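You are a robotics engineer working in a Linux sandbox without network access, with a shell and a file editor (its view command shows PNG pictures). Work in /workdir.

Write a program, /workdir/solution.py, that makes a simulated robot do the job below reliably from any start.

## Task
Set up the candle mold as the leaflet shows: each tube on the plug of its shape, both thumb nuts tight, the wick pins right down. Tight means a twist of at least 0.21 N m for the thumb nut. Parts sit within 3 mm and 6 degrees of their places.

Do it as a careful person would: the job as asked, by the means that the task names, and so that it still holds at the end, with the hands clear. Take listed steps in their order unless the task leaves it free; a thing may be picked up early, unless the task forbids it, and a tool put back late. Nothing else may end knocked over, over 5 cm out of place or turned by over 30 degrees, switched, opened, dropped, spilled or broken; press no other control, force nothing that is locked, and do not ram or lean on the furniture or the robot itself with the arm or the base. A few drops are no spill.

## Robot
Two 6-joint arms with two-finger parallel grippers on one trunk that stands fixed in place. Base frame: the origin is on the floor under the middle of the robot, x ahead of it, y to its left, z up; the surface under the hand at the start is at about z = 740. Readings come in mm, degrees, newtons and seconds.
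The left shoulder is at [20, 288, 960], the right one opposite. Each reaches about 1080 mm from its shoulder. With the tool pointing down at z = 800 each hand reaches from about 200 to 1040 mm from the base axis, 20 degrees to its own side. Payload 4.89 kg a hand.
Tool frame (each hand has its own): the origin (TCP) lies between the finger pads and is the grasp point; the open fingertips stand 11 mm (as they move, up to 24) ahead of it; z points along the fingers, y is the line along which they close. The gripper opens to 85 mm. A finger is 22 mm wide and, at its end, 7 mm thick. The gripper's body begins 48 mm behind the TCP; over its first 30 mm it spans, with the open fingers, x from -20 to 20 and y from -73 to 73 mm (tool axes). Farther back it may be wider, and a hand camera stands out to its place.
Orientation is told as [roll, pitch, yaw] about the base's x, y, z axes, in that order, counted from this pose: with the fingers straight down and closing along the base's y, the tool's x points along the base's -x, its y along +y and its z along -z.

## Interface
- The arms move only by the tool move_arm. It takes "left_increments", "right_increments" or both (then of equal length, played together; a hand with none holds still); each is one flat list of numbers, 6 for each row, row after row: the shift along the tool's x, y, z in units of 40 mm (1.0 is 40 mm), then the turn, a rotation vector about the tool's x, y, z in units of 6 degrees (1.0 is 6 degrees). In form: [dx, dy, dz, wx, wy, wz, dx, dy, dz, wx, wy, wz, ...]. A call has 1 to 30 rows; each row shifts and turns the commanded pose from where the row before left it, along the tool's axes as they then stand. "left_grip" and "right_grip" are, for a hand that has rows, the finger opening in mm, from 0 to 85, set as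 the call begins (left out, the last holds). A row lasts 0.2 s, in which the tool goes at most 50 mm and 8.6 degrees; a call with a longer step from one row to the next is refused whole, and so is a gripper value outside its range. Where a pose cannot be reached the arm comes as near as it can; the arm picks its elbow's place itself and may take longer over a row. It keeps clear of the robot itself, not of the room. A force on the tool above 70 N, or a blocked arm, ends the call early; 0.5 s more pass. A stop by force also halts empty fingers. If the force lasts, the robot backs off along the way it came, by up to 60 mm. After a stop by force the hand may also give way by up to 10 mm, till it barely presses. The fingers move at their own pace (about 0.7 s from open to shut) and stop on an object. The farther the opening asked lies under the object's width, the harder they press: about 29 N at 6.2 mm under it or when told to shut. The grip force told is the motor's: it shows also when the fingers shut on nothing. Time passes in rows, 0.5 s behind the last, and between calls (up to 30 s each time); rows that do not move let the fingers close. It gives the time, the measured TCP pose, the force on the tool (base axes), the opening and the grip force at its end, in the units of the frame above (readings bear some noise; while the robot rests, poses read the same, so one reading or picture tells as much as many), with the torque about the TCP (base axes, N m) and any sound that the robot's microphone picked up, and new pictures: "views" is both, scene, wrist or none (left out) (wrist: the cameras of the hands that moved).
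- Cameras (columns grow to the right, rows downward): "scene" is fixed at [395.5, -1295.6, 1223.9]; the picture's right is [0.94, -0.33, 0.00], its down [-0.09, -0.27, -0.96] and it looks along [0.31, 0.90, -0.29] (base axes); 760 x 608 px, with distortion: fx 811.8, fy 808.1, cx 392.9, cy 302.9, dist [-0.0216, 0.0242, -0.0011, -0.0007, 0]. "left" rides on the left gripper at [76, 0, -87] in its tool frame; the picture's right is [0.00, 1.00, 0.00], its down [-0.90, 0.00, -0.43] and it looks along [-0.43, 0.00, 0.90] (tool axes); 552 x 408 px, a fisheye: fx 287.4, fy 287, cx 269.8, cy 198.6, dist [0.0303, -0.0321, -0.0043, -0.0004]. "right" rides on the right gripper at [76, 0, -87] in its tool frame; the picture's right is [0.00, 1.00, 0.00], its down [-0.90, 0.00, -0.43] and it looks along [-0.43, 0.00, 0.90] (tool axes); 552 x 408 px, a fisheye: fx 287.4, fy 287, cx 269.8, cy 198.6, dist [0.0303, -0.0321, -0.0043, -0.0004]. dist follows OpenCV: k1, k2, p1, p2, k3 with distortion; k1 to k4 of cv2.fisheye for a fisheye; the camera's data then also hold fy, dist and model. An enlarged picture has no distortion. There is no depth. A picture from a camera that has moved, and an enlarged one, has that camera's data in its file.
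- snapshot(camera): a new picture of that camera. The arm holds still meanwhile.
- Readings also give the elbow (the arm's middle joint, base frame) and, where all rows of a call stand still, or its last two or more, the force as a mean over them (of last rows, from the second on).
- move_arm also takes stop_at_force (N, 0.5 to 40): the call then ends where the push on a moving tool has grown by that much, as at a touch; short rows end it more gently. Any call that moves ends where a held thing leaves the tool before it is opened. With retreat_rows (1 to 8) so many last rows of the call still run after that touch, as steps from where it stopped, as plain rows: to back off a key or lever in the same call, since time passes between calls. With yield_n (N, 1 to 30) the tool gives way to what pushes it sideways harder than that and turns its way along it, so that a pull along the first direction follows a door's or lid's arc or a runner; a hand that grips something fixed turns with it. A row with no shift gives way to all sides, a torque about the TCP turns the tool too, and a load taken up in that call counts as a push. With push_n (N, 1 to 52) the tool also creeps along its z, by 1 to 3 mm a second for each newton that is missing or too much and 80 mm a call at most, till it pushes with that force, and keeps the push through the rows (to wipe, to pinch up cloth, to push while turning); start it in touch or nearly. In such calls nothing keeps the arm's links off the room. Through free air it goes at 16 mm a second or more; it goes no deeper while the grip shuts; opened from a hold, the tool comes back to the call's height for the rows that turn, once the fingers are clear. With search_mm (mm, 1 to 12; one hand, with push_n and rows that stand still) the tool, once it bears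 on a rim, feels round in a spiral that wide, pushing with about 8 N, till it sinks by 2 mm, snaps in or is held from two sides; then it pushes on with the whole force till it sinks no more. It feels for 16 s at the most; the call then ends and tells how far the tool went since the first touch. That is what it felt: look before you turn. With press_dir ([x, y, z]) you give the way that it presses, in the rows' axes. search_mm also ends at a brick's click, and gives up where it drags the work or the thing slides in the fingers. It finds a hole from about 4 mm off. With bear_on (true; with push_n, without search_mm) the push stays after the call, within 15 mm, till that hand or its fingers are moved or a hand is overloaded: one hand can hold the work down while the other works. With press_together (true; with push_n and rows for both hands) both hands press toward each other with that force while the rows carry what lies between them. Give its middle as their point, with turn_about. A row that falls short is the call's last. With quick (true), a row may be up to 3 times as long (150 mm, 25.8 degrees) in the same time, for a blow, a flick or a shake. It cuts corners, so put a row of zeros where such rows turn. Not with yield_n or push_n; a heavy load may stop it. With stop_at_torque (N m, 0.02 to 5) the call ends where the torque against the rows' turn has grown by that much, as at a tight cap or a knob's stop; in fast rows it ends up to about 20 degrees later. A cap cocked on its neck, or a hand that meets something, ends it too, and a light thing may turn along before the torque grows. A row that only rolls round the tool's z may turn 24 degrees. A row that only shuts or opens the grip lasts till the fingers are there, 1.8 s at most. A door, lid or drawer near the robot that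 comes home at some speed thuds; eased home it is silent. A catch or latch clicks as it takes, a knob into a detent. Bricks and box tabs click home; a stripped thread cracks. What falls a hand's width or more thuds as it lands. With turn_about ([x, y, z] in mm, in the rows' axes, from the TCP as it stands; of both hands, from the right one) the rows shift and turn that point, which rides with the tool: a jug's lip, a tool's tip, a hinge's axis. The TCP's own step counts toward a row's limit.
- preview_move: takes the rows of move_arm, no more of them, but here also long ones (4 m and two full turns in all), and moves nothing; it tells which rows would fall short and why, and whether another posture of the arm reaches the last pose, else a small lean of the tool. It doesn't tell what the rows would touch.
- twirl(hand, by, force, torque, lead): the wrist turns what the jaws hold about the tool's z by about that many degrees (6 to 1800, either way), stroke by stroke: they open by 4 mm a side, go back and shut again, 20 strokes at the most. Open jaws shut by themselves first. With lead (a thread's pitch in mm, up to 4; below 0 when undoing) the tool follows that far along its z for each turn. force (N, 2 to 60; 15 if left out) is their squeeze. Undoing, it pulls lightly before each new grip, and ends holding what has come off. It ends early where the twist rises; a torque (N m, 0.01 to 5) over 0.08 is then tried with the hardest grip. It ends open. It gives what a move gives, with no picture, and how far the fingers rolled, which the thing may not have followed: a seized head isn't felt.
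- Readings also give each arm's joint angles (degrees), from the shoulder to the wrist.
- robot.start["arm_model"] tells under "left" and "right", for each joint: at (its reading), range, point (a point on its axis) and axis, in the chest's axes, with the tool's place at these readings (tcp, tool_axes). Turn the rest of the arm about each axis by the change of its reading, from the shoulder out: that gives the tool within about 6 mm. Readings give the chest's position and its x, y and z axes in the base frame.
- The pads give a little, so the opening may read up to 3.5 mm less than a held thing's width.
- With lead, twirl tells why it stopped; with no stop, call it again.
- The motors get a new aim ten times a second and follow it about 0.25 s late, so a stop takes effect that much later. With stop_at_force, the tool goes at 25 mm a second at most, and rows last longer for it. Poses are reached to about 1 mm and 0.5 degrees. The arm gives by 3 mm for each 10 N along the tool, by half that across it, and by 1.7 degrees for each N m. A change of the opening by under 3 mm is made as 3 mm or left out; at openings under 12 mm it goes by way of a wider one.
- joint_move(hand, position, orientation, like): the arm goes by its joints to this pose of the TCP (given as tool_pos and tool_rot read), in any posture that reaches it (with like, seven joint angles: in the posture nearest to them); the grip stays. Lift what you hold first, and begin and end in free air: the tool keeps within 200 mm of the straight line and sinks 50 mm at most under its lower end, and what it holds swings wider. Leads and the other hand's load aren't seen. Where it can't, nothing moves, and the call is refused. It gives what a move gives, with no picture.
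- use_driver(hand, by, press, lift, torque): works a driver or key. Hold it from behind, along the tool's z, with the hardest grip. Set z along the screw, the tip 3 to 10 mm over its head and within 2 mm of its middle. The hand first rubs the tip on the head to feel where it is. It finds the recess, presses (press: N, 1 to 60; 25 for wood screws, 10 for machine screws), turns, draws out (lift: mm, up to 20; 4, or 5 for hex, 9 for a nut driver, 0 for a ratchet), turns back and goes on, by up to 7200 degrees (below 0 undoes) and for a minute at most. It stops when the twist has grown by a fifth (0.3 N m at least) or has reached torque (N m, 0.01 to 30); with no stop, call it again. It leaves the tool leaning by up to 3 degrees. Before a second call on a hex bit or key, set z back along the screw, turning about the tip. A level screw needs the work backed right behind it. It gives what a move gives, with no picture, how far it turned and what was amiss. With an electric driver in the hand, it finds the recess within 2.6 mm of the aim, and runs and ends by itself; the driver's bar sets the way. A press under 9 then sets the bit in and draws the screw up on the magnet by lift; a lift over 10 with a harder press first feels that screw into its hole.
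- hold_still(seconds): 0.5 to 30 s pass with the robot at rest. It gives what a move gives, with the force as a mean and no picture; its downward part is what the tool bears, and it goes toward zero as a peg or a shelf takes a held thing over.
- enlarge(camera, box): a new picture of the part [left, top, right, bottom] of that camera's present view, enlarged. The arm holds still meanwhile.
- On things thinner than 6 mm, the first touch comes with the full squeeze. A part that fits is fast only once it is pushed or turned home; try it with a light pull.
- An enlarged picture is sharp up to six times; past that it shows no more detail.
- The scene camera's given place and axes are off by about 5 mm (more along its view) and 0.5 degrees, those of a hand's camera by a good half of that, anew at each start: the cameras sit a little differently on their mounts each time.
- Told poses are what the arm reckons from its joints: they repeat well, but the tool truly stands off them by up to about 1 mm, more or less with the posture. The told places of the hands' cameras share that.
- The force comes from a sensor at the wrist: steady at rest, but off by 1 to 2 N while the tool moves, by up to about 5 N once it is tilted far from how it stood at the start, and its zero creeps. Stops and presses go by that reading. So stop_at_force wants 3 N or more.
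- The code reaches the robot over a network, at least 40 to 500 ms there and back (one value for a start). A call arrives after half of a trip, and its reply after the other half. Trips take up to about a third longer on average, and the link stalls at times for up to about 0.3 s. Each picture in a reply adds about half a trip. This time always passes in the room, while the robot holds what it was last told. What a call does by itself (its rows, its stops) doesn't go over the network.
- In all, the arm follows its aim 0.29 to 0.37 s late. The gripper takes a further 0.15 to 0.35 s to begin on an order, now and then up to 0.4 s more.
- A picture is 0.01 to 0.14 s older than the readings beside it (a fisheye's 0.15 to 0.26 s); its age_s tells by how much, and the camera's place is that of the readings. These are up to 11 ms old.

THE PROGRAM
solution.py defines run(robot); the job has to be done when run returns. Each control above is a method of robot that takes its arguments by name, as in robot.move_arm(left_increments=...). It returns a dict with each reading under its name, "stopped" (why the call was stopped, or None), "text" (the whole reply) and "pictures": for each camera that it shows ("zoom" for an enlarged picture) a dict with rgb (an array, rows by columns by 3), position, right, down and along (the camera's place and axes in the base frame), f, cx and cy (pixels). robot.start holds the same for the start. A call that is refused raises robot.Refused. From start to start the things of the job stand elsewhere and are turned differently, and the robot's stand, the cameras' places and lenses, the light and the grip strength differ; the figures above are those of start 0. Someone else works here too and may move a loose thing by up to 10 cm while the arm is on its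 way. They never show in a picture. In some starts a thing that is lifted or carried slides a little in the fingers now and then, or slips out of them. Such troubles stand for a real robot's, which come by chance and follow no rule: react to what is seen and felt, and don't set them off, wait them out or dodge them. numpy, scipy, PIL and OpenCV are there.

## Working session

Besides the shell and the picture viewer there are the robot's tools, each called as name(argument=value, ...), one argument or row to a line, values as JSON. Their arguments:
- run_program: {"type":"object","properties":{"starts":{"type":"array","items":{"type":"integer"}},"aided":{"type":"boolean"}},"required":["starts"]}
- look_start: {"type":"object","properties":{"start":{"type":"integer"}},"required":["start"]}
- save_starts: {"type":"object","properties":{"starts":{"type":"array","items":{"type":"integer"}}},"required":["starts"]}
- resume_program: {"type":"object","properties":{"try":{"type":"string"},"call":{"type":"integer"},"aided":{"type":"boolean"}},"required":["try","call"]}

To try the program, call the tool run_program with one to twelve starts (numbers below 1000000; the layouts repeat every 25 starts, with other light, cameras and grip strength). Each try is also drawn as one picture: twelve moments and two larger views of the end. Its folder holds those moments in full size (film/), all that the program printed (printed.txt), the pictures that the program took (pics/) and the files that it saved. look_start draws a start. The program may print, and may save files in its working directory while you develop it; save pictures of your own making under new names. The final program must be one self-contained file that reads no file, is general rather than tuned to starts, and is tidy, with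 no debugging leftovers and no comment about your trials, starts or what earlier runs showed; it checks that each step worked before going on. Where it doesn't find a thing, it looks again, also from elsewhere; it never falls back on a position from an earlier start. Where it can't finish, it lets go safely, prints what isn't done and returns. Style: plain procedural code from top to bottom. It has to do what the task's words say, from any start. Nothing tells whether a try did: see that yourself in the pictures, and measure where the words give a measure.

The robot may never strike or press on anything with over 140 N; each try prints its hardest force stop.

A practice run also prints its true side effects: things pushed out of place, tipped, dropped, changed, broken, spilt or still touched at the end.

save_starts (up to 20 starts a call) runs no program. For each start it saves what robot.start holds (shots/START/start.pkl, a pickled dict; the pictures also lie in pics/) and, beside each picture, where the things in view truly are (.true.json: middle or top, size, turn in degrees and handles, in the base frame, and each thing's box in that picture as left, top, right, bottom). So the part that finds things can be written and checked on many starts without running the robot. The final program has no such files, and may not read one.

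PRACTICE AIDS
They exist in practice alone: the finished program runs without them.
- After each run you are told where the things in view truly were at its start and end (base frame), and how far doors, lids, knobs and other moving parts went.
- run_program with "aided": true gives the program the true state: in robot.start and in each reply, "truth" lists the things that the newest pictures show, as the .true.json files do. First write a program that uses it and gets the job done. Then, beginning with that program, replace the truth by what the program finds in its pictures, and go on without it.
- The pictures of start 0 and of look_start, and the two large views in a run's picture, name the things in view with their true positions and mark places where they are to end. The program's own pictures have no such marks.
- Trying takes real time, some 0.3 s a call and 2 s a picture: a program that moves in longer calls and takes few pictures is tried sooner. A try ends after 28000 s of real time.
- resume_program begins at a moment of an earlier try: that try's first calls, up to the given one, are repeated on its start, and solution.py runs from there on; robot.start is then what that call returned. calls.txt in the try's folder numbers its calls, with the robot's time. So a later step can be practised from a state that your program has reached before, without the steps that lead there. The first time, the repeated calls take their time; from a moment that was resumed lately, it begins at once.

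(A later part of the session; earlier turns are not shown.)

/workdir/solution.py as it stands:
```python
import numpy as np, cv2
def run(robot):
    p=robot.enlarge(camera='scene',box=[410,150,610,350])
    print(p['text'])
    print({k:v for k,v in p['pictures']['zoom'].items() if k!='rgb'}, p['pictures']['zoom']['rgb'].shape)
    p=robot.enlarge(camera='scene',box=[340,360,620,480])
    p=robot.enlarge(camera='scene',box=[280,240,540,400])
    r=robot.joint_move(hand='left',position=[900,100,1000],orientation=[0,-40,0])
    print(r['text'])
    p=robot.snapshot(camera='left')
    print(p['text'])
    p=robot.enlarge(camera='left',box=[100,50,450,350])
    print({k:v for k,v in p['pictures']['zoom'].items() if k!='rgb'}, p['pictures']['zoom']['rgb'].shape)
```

View /workdir/v/m0.jpg

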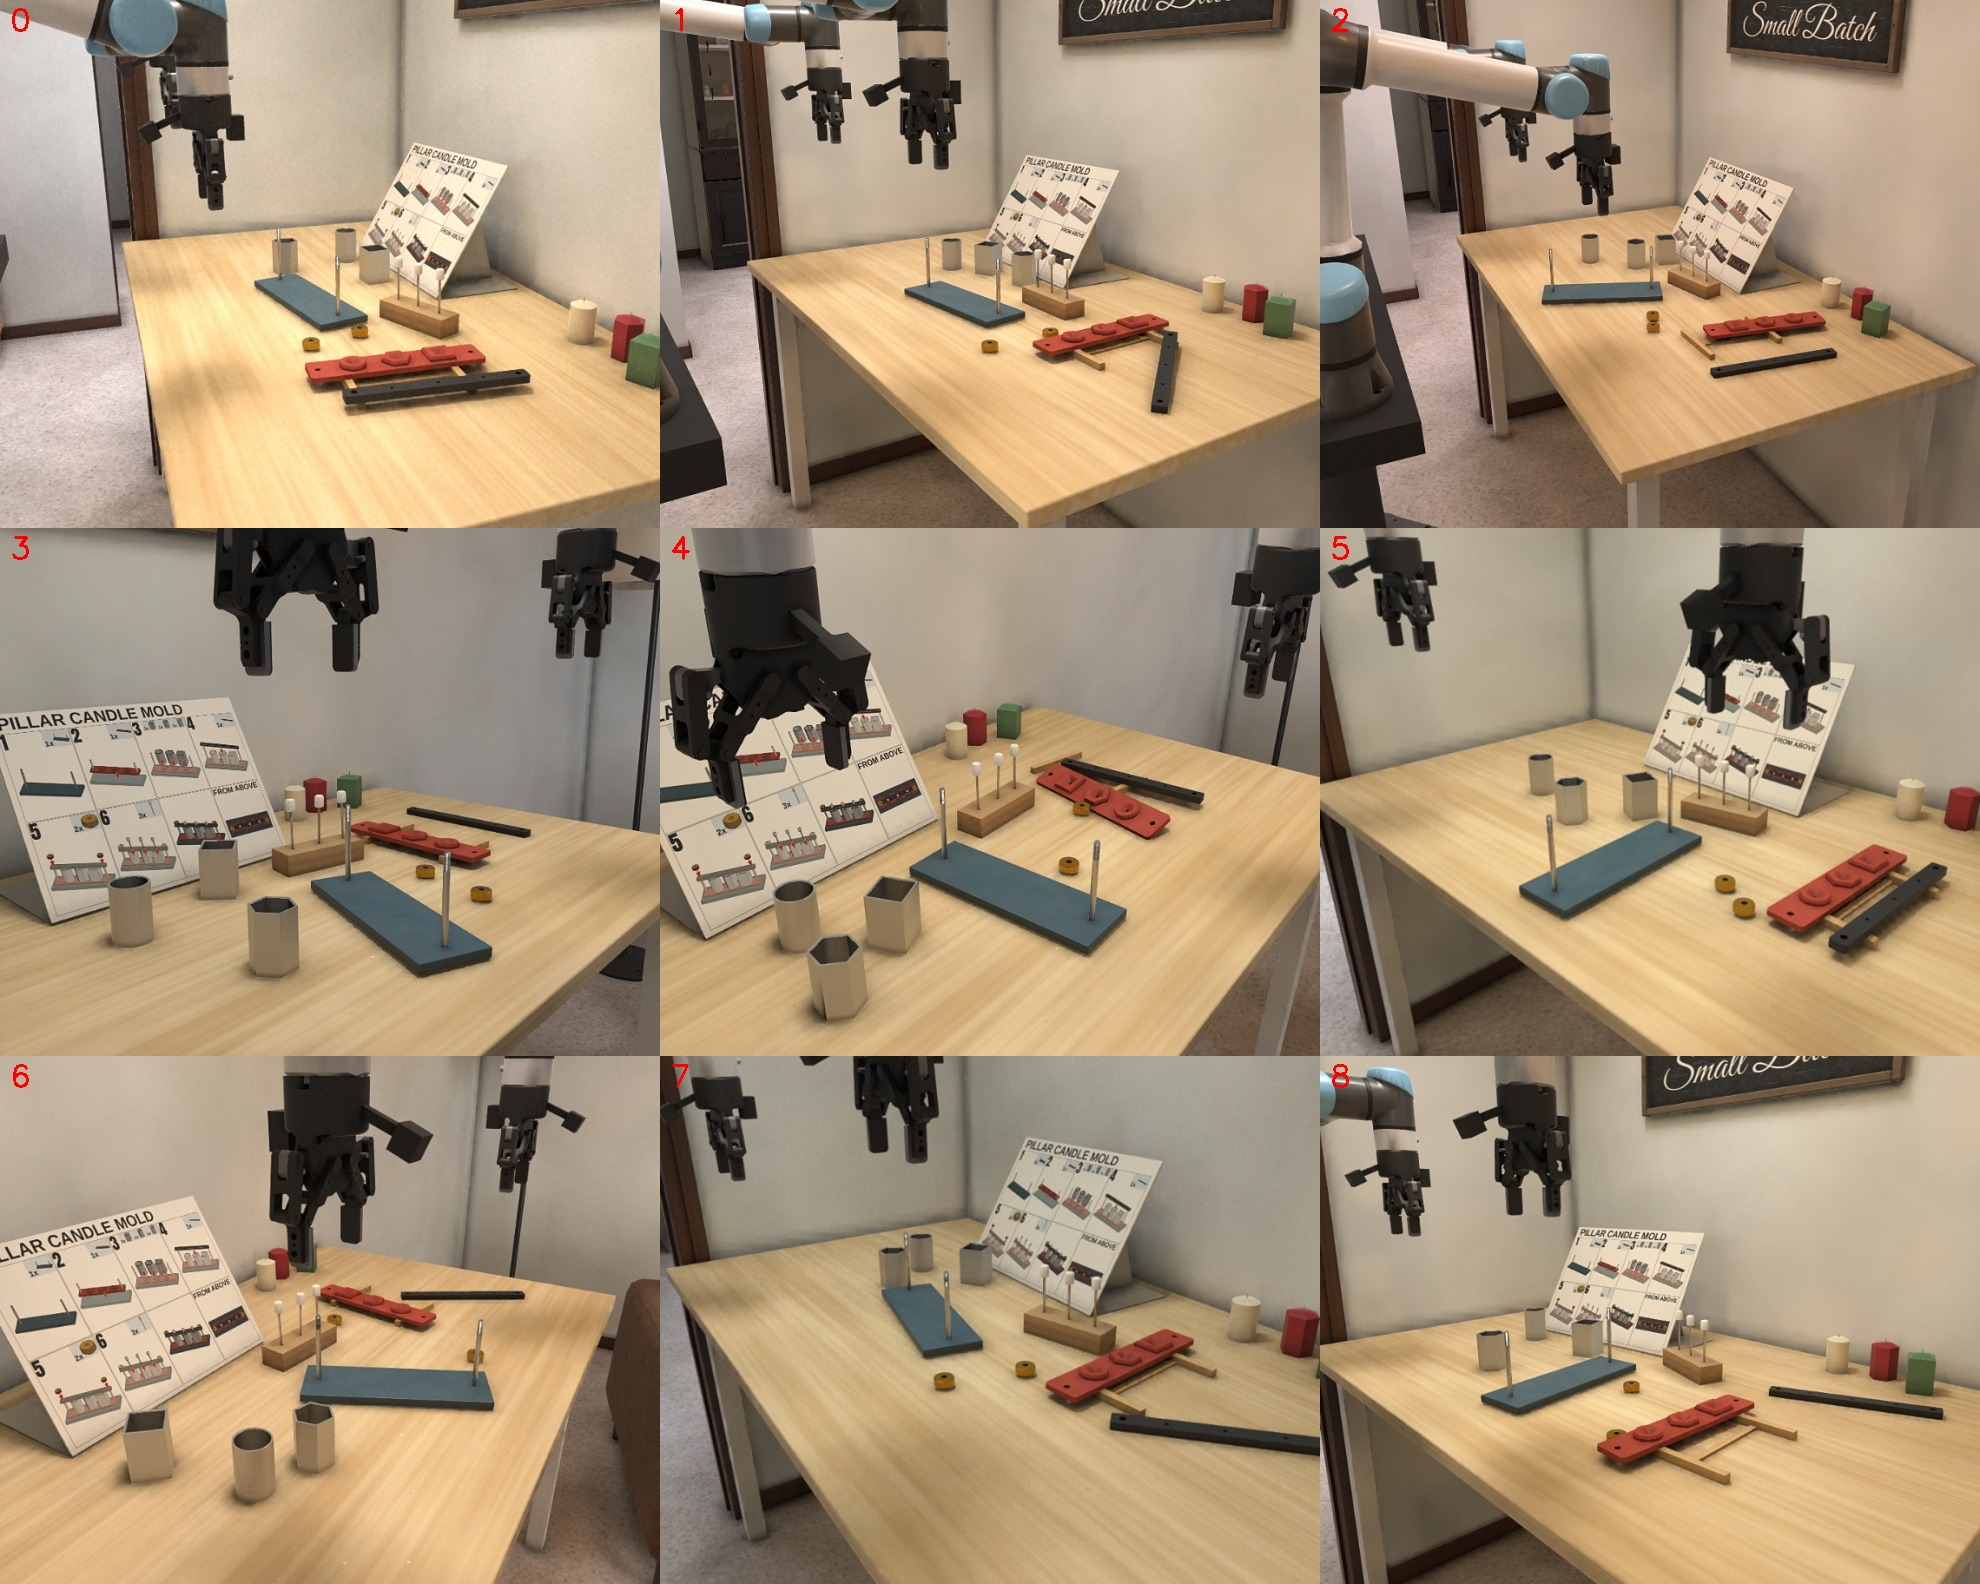

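run_program(
  starts=[0],
)

```text
start 0: the program ran to its end; ended at 3 s after 6 calls; force stops 0; side effects: none; picture: runs/003_start0/film.png
truly, at the start (base frame, mm): mold base middle [763.0, -26.0, 805.0], turned -79.0 degrees; mold seal middle [802.0, -381.0, 762.0], turned -4.0 degrees; round mold tube middle [939.0, 239.0, 777.0], turned -18.0 degrees; hexagonal mold tube middle [778.0, 198.0, 777.0], turned -79.0 degrees; square mold tube middle [944.0, 67.0, 777.0], turned 3.0 degrees; clamp bar middle [826.0, -479.0, 760.0], turned 174.0 degrees; wick pin middle [903.0, -157.0, 802.0], turned -67.0 degrees; wick pin middle [921.0, -206.0, 802.0], turned -67.0 degrees; wick pin middle [942.0, -250.0, 802.0], turned -67.0 degrees; thumb nut middle [705.0, -246.0, 748.0], turned -55.0 degrees; thumb nut middle [802.0, -221.0, 748.0], turned -92.0 degrees; parts rest middle [800.0, -413.0, 747.0], turned -4.0 degrees
truly, at the end (base frame, mm): mold base middle [763.0, -26.0, 805.0], turned -79.0 degrees; mold seal middle [802.0, -381.0, 762.0], turned -4.0 degrees; round mold tube middle [939.0, 239.0, 777.0], turned -18.0 degrees; hexagonal mold tube middle [778.0, 198.0, 777.0], turned -79.0 degrees; square mold tube middle [944.0, 67.0, 777.0], turned 3.0 degrees; clamp bar middle [826.0, -479.0, 760.0], turned 174.0 degrees; wick pin middle [903.0, -157.0, 802.0], turned -67.0 degrees; wick pin middle [921.0, -206.0, 802.0], turned -67.0 degrees; wick pin middle [942.0, -250.0, 802.0], turned -67.0 degrees; thumb nut middle [705.0, -246.0, 748.0], turned -55.0 degrees; thumb nut middle [802.0, -221.0, 748.0], turned -92.0 degrees; mold leaflet middle [1104.0, 113.0, 873.0], turned -89.0 degrees; pin block middle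 [923.0, -205.0, 758.0], turned -67.0 degrees; parts rest middle [800.0, -413.0, 747.0], turned -4.0 degrees
3.01 times; it has an f, cx and cy of its own
{'position': array([  395.5, -1295.6,  1223.9]), 'right': array([ 0.945, -0.327,  0.   ]), 'down': array([-0.0945, -0.2731, -0.9573]), 'along': array([ 0.3131,  0.9047, -0.289 ]), 'f': 2446.3, 'cx': 26.2, 'cy': 463.5, 'age_s': 0.095} (607, 760, 3)
clock: 2.8
left_tool_pos: [899.9, 100.3, 999.3]
left_tool_rot: [0.2, -39.9, -0.1]
left_contact_force: [0.4, 1.1, -3.1]
left_torque: [-0.11, -0.29, -0.04]
left_finger_gap: 85.3
left_grasp_force: 0.0
left_joint angles: [14.9, 44.8, 0.0, 66.0, 149.7, 99.7, 11.5]
left_elbow: [347.9, 335.9, 1260.8]
right_tool_pos: [551.1, -251.5, 1015.6]
right_tool_rot: [0.0, 0.0, -0.1]
right_contact_force: [0.2, -0.5, -0.1]
right_torque: [0.07, 0.0, 0.0]
right_finger_gap: 85.3
right_grasp_force: 0.0
right_joint angles: [4.0, 4.1, 0.0, 104.8, 108.9, 90.0, 4.0]
right_elbow: [90.0, -411.1, 1384.0]
chest position: [0.1, -0.1, 960.1]
chest axes: [[1.0, -0.0001, -0.0001], [0.0001, 1.0, 0.0], [0.0001, 0.0, 1.0]]
taken
{'position': array([ 786.2,  101.9, 1018.5]), 'right': array([-0.0014,  1.    ,  0.0024]), 'down': array([ 0.4122, -0.0016,  0.911 ]), 'along': array([ 0.911 ,  0.0022, -0.4122]), 'f': 353.3, 'cx': 264.6, 'cy': 273.0, 'age_s': 0.216} (552, 552, 3)
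```

```bash
cd /workdir; ls -R runs/003_start0; cat runs/003_start0/calls.txt
```

```text
runs/003_start0:
calls.txt
film
film.png
pics
printed.txt
solution.py

runs/003_start0/film:
00_0s.png
01_0s.png
02_0s.png
03_0s.png
04_0s.png
05_0s.png
06_3s.png
07_3s.png
08_3s.png
09_3s.png
10_3s.png
11_3s.png

runs/003_start0/pics:
000_left.json
000_left.png
000_right.json
000_right.png
000_scene.json
000_scene.png
001_zoom.json
001_zoom.png
002_zoom.json
002_zoom.png
003_zoom.json
003_zoom.png
005_left.json
005_left.png
006_zoom.json
006_zoom.png
1 0.1 s enlarge
2 0.4 s enlarge
3 0.6 s enlarge
4 2.8 s joint_move
5 3.0 s snapshot
6 3.2 s enlarge
```

View /workdir/runs/003_start0/film.png

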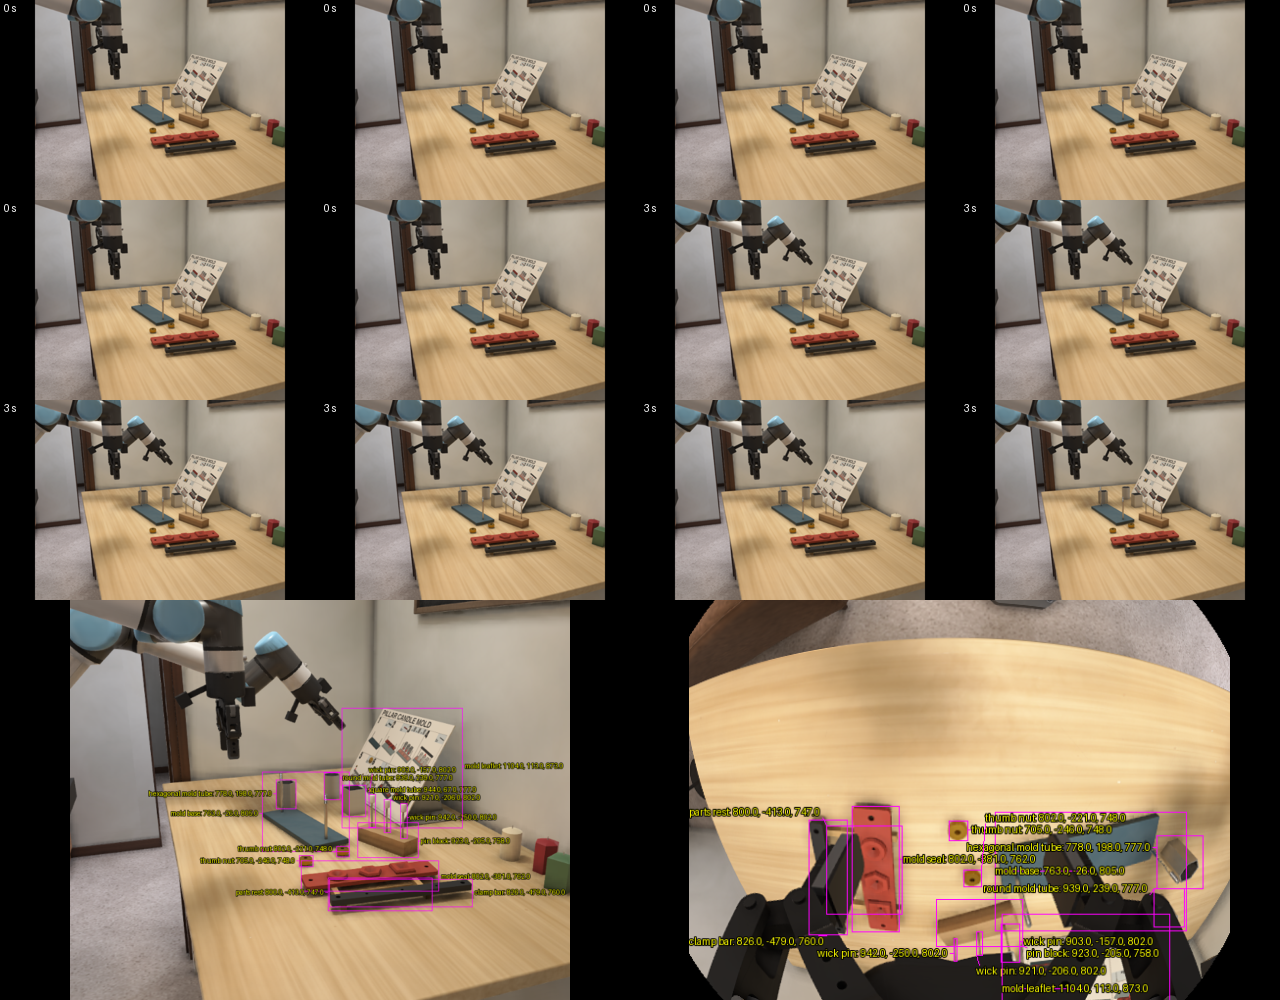

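```bash
cd /workdir; python3 -c "
import cv2,numpy as np
a=cv2.imread('runs/003_start0/pics/005_left.png')[::-1,::-1];b=cv2.imread('runs/003_start0/pics/006_zoom.png')[::-1,::-1]
cv2.imwrite('v/a.png',np.hstack([cv2.resize(a,(1104,816)),cv2.resize(b,(816,816),interpolation=cv2.INTER_CUBIC)]))
a=[cv2.imread(f'runs/003_start0/pics/00{i}_zoom.png') for i in (2,3)]
cv2.imwrite('v/b.png',np.hstack(a))
"
```

```text
(no output)
```

View /workdir/v/a.png

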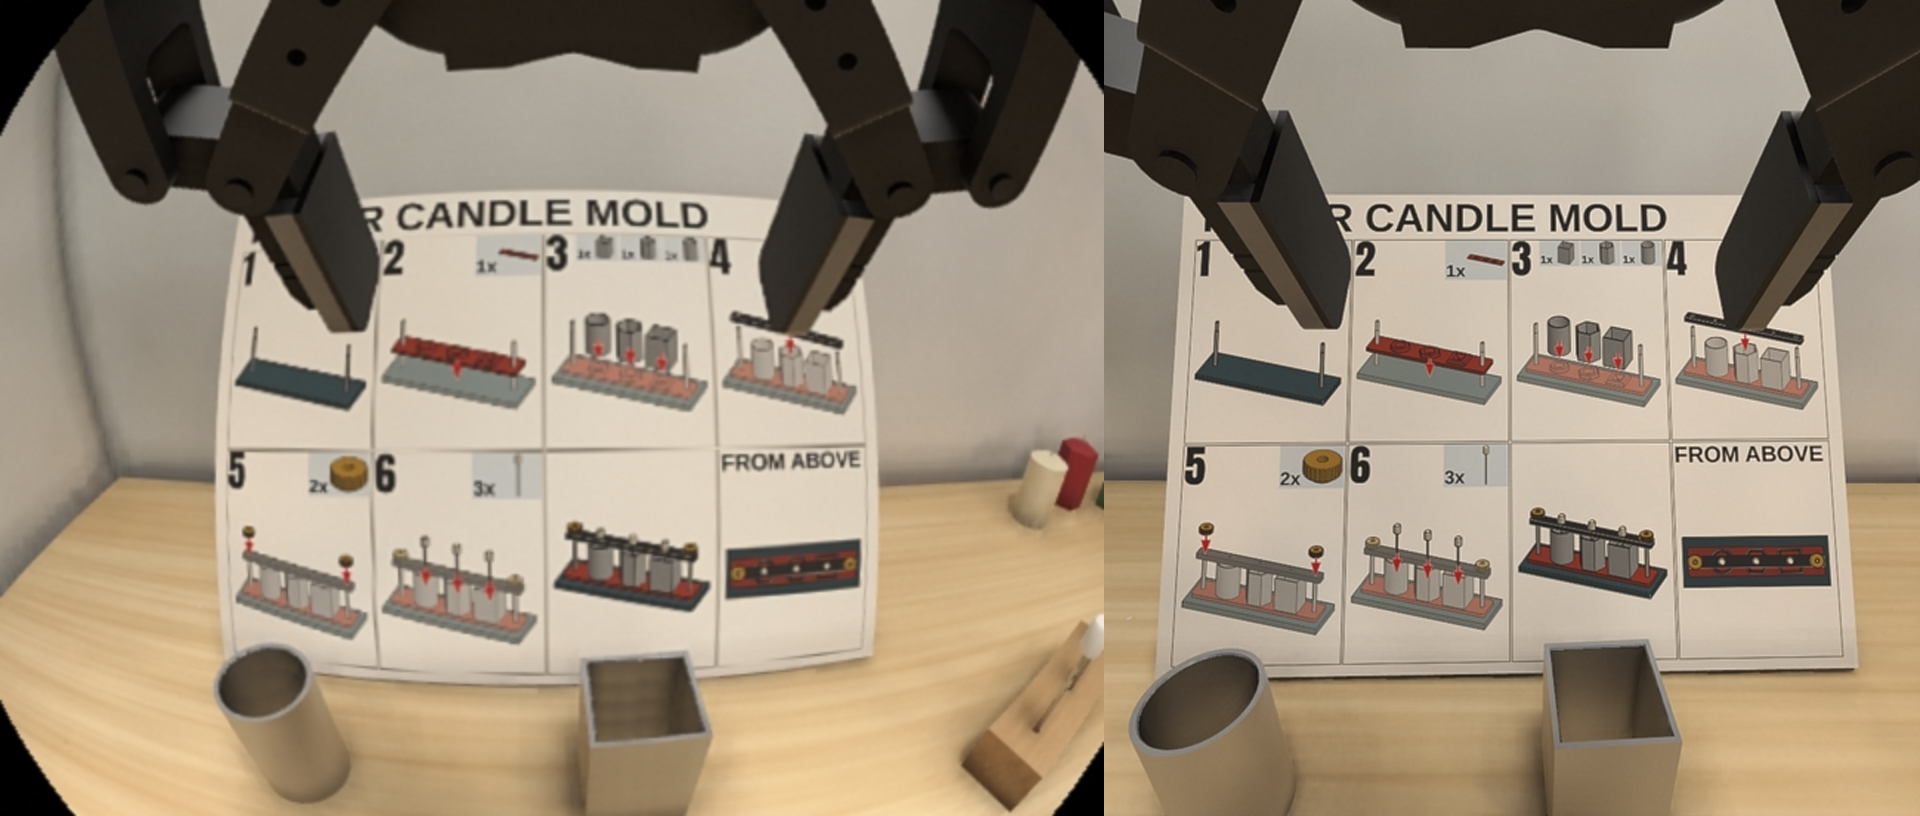

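View /workdir/v/b.png

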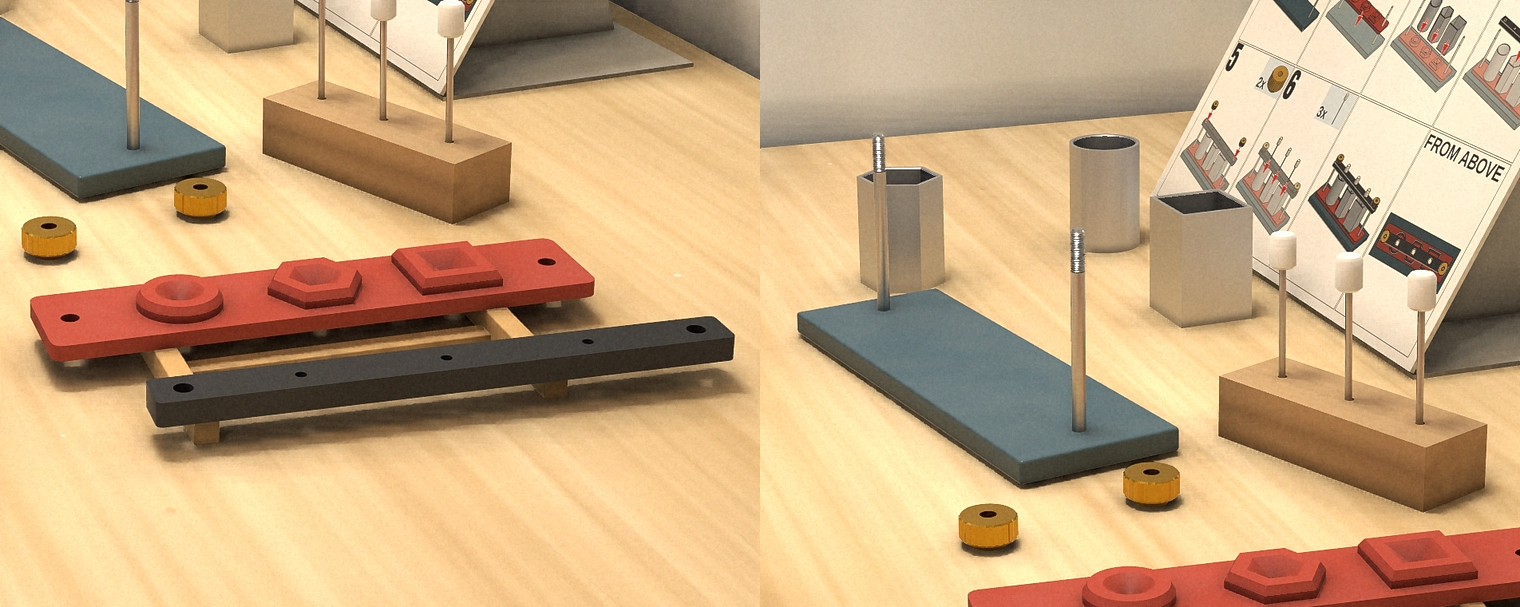

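View /workdir/v/m1.jpg

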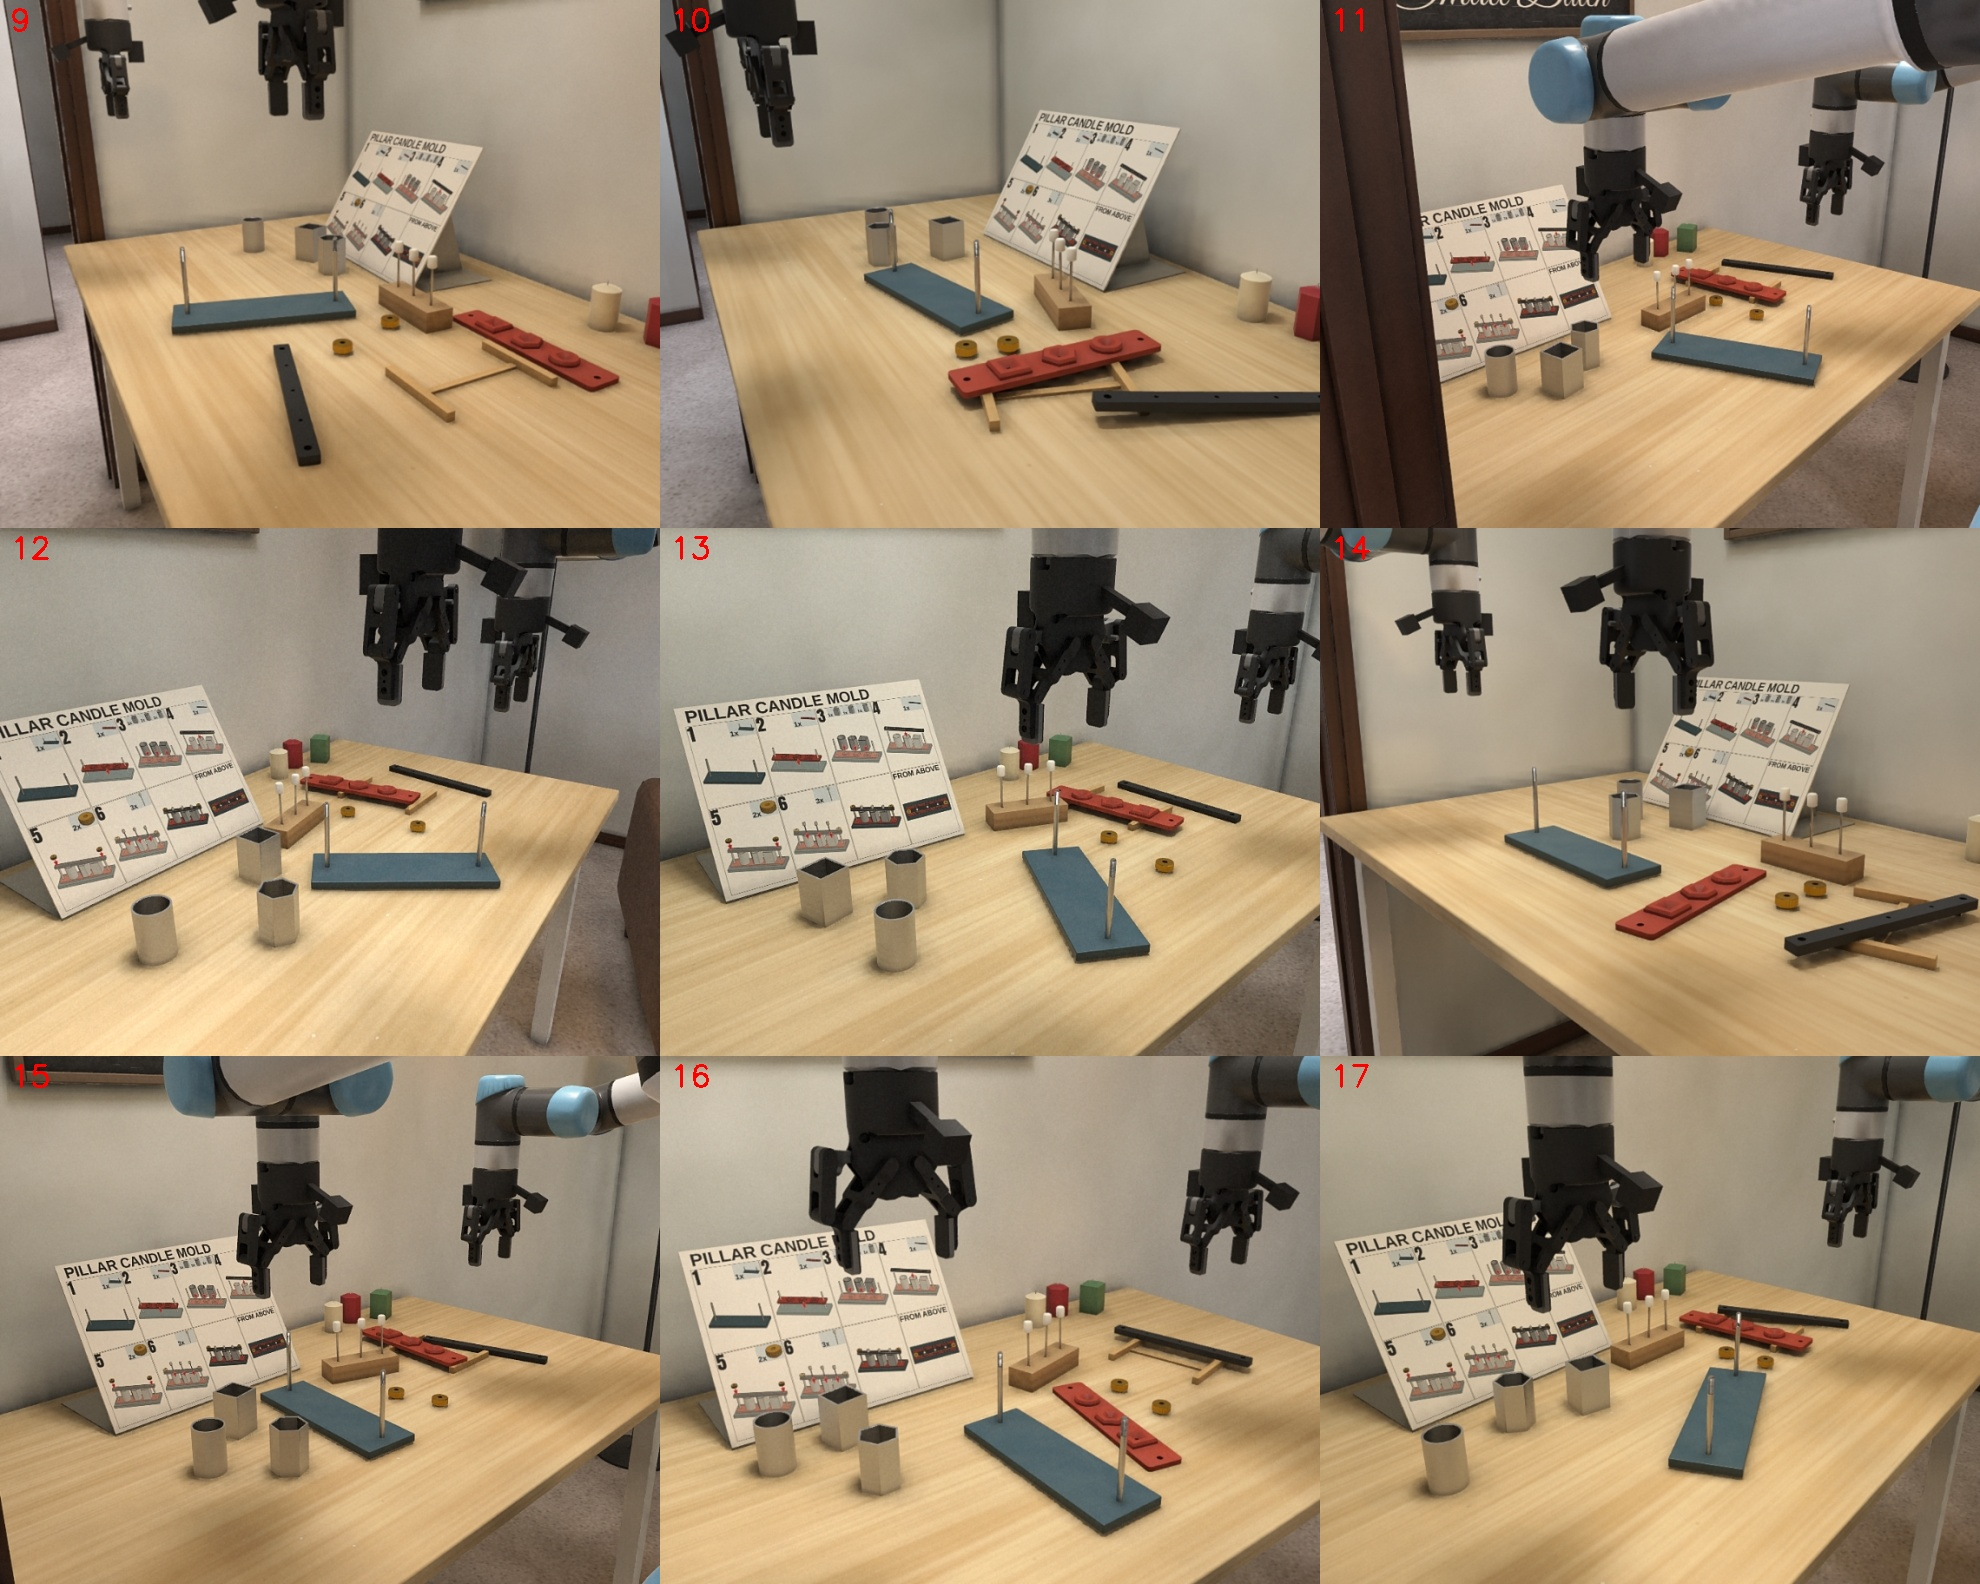

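View /workdir/v/m2.jpg

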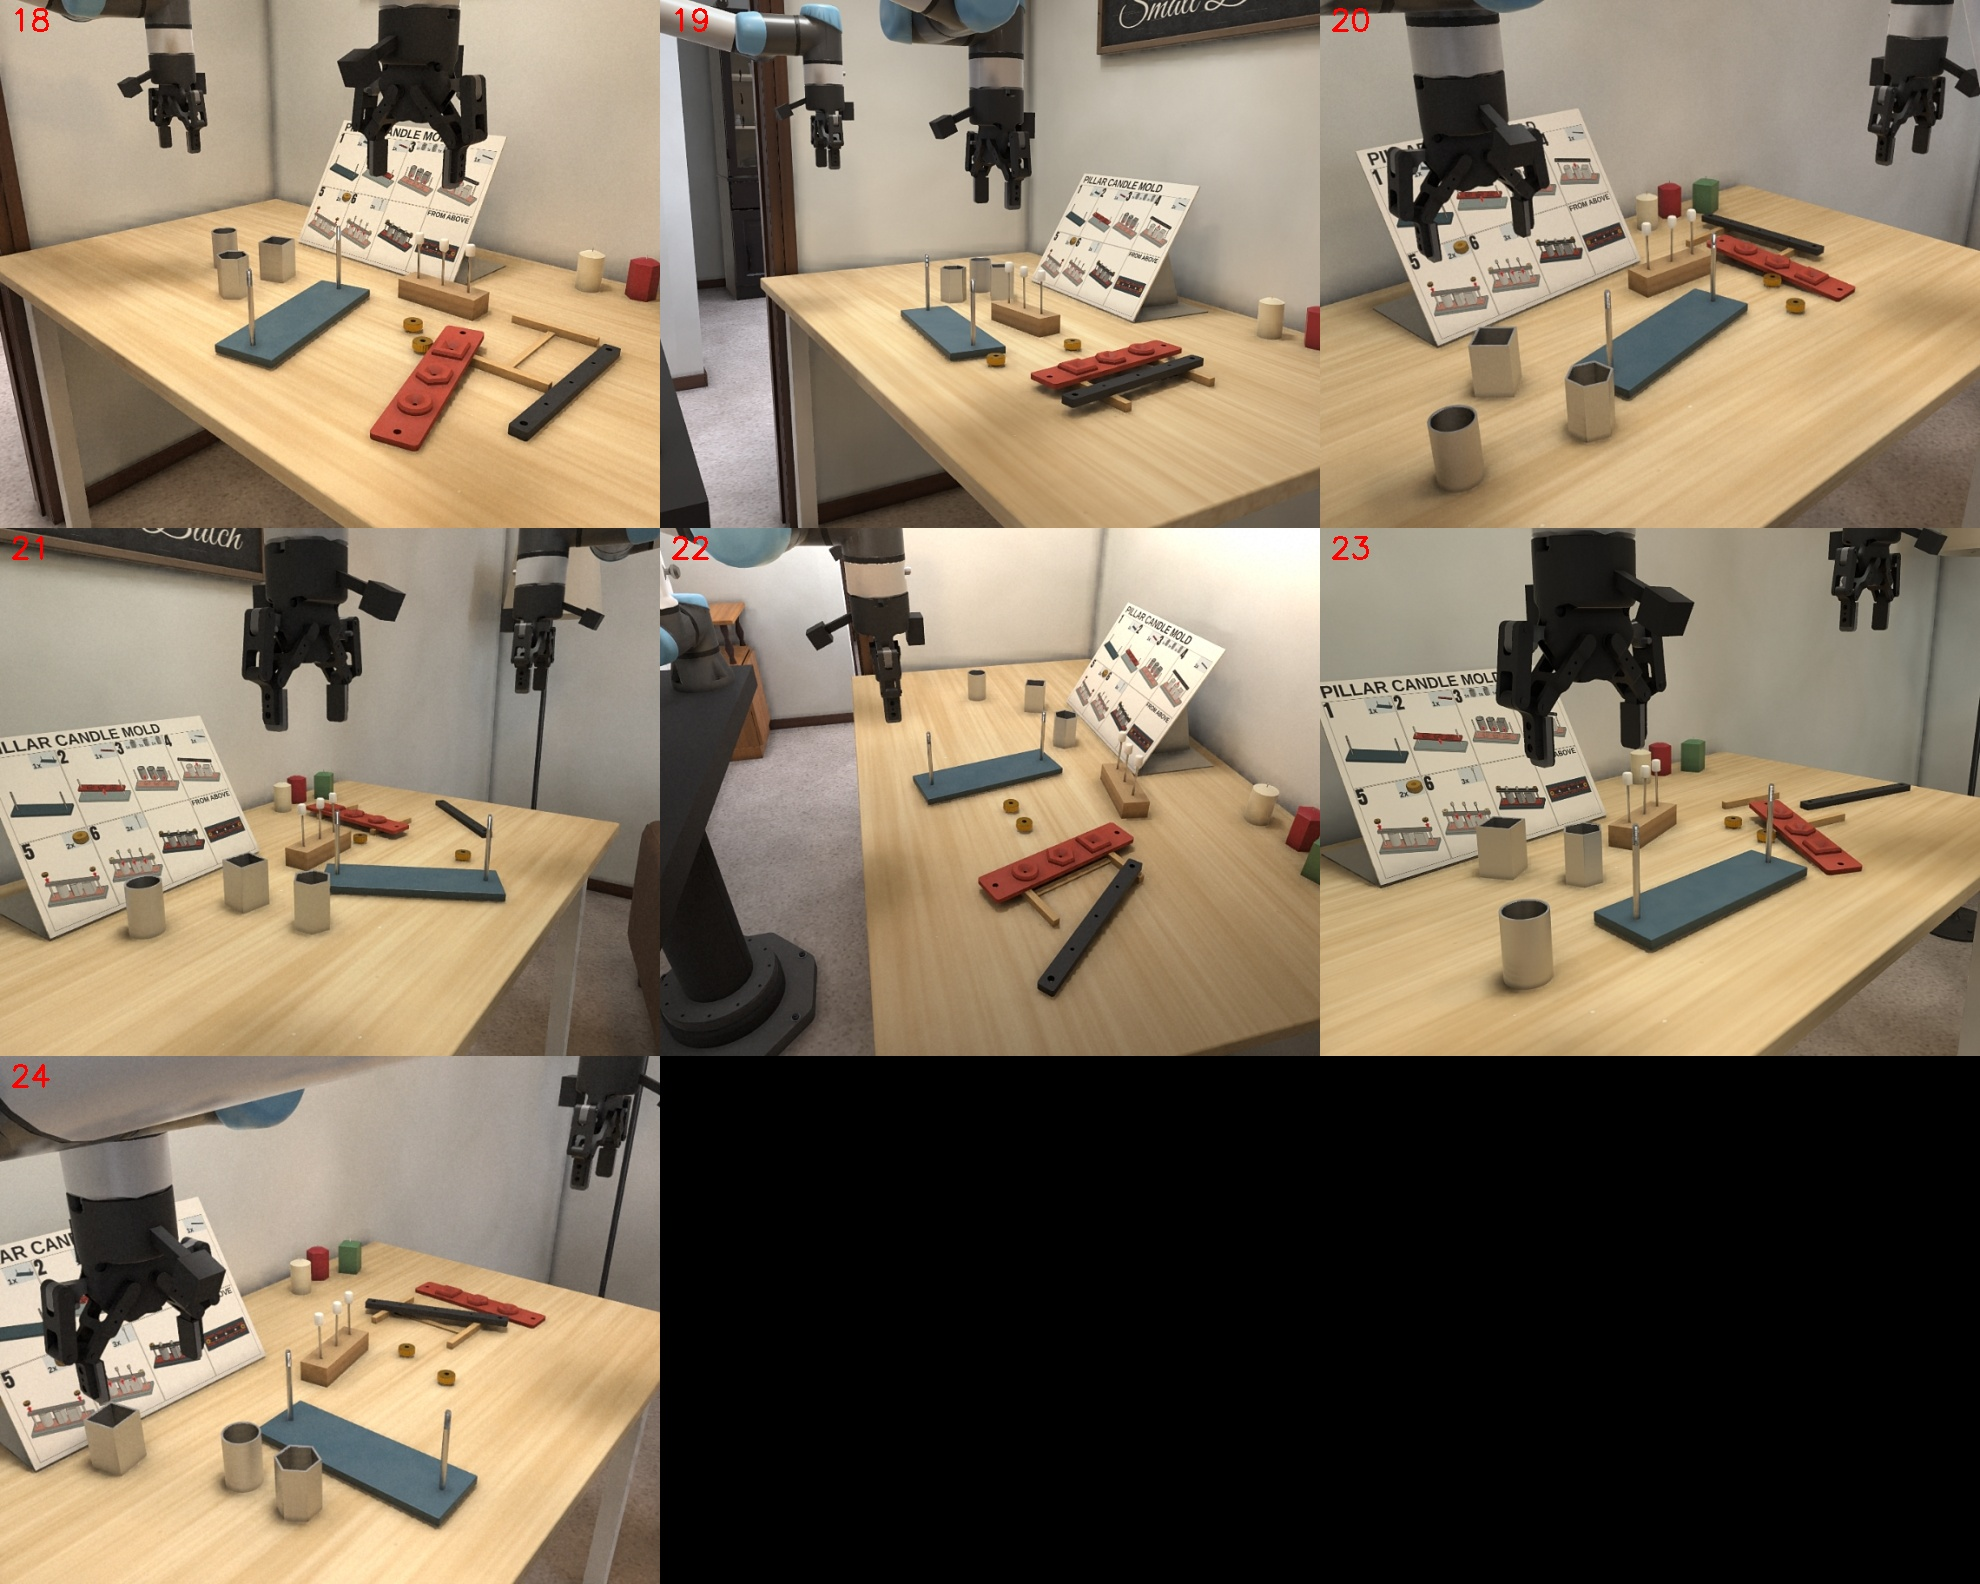

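```bash
cd /workdir; mkdir -p dev; cat > dev/x0.py <<'E'
import numpy as np, cv2, pickle, time
from scipy.spatial.transform import Rotation as Rot
R0=np.diag([-1.,1,-1])
S={}
LOG=[]
def ori(yaw,tilt=0,roll=0):
    return Rot.from_euler('xyz',[roll,-tilt,yaw],degrees=True).as_matrix()@R0
def pose(h):
    r=S['r']
    return np.array(r[h+'_tool_pos'],float),Rot.from_euler('xyz',r[h+'_tool_rot'],degrees=True).as_matrix()@R0
def call(name,**k):
    r=getattr(S['robot'],name)(**k)
    if 'clock' in r: S['r']=r
    return r
def go(h,p,R,grip=None,step=40,turn=8,still=0,**k):
    p0,Ra=pose(h)
    w=Rot.from_matrix(Ra.T@R).as_rotvec()
    d=np.asarray(p,float)-p0
    n=max(1,int(np.ceil(max(np.linalg.norm(d)/step,np.degrees(np.linalg.norm(w))/turn))))
    rows=[]
    for i in range(n):
        Ri=Ra@Rot.from_rotvec(w*i/n).as_matrix()
        rows.append(list(Ri.T@d/n/40)+list(np.degrees(w)/n/6))
    rows+=[[0]*6]*still
    for i in range(0,len(rows),30):
        a={h+'_increments':[float(x) for r in rows[i:i+30] for x in r]}
        if grip is not None: a[h+'_grip']=grip
        r=call('move_arm',**a,**k)
        if r['stopped']: print('stopped',r['stopped']);break
    return r
def rec(pic,tag,h):
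    d=dict(pic); d['tag']=tag; d['hand']=h; d['read']={k:v for k,v in S['r'].items() if k not in('pictures','text')}
    LOG.append(d); return d
def snap(h,tag=''):
    return rec(S['robot'].snapshot(camera=h)['pictures'][h],tag,h)
def pix(c,P):
    q=np.array([c['right'],c['down'],c['along']])@(np.asarray(P,float)-c['position'])
    th=np.arctan2(np.hypot(q[0],q[1]),q[2]);k=c['dist']
    td=th*(1+k[0]*th**2+k[1]*th**4+k[2]*th**6+k[3]*th**8)
    s=td/np.hypot(q[0],q[1])
    return np.array([c['cx']+c['f']*q[0]*s,c['cy']+c['fy']*q[1]*s])
def zoom(h,c,P,half,tag=''):
    u=pix(c,P); box=[max(0,u[0]-half),max(0,u[1]-half),min(552,u[0]+half),min(408,u[1]+half)]
    box=[int(x) for x in box]
    r=S['robot'].enlarge(camera=h,box=box)
    d=rec(r['pictures']['zoom'],tag,h); d['box']=box
    print(tag,box,r['text'],d['f'],d['cx'],d['cy'])
    return d
def save(name='log.pkl'):
    pickle.dump(LOG,open(name,'wb'))
def show(h,r=None):
    r=r or S['r']
    print(r['clock'],r['stopped'],*[r[h+k] for k in('_tool_pos','_tool_rot','_contact_force','_torque','_finger_gap','_grasp_force','_joint angles')])
E
cat dev/x0.py > solution.py; cat >> solution.py <<'E'
def run(robot):
    S['robot']=robot;S['r']=robot.start
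    h='right'
    go('left',[450,450,1100],ori(0));show('left')
    go(h,[850,-400,950],ori(0));show(h)
    robot.hold_still(seconds=0.5)
    c=snap(h,'seal')
    for x in(-125,-70,0,70,125):
        zoom(h,c,[802+x,-381-x*0.07,762],46,'seal%d'%x)
    zoom(h,c,[802,-420,762],150,'sealall')
    go(h,[870,-480,930],ori(0));show(h)
    c=snap(h,'bar')
    for x in(-125,-70,0,70,125):
        zoom(h,c,[826+x,-479-x*0.1,766],46,'bar%d'%x)
    go(h,[780,-230,900],ori(0));show(h)
    c=snap(h,'nut')
    zoom(h,c,[705,-246,756],46,'nut1');zoom(h,c,[802,-221,756],46,'nut2')
    go(h,[830,-205,930],ori(0,20));show(h)
    c=snap(h,'pins')
    zoom(h,c,[921,-206,830],100,'pins');zoom(h,c,[921,-206,850],46,'pinhead');zoom(h,c,[921,-206,776],46,'pinhole')
    go(h,[780,-100,950],ori(0));show(h)
    c=snap(h,'base')
    zoom(h,c,[787,-149,871],46,'stud');zoom(h,c,[787,-149,755],80,'studfoot')
    go(h,[450,-450,1100],ori(0));show(h)
    h='left'
    go(h,[850,150,980],ori(0));show(h)
    c=snap(h,'tubes')
    zoom(h,c,[778,198,815],50,'hex');zoom(h,c,[939,239,815],50,'round');zoom(h,c,[944,67,815],50,'square')
    save()
E
```

```text
(no output)
```

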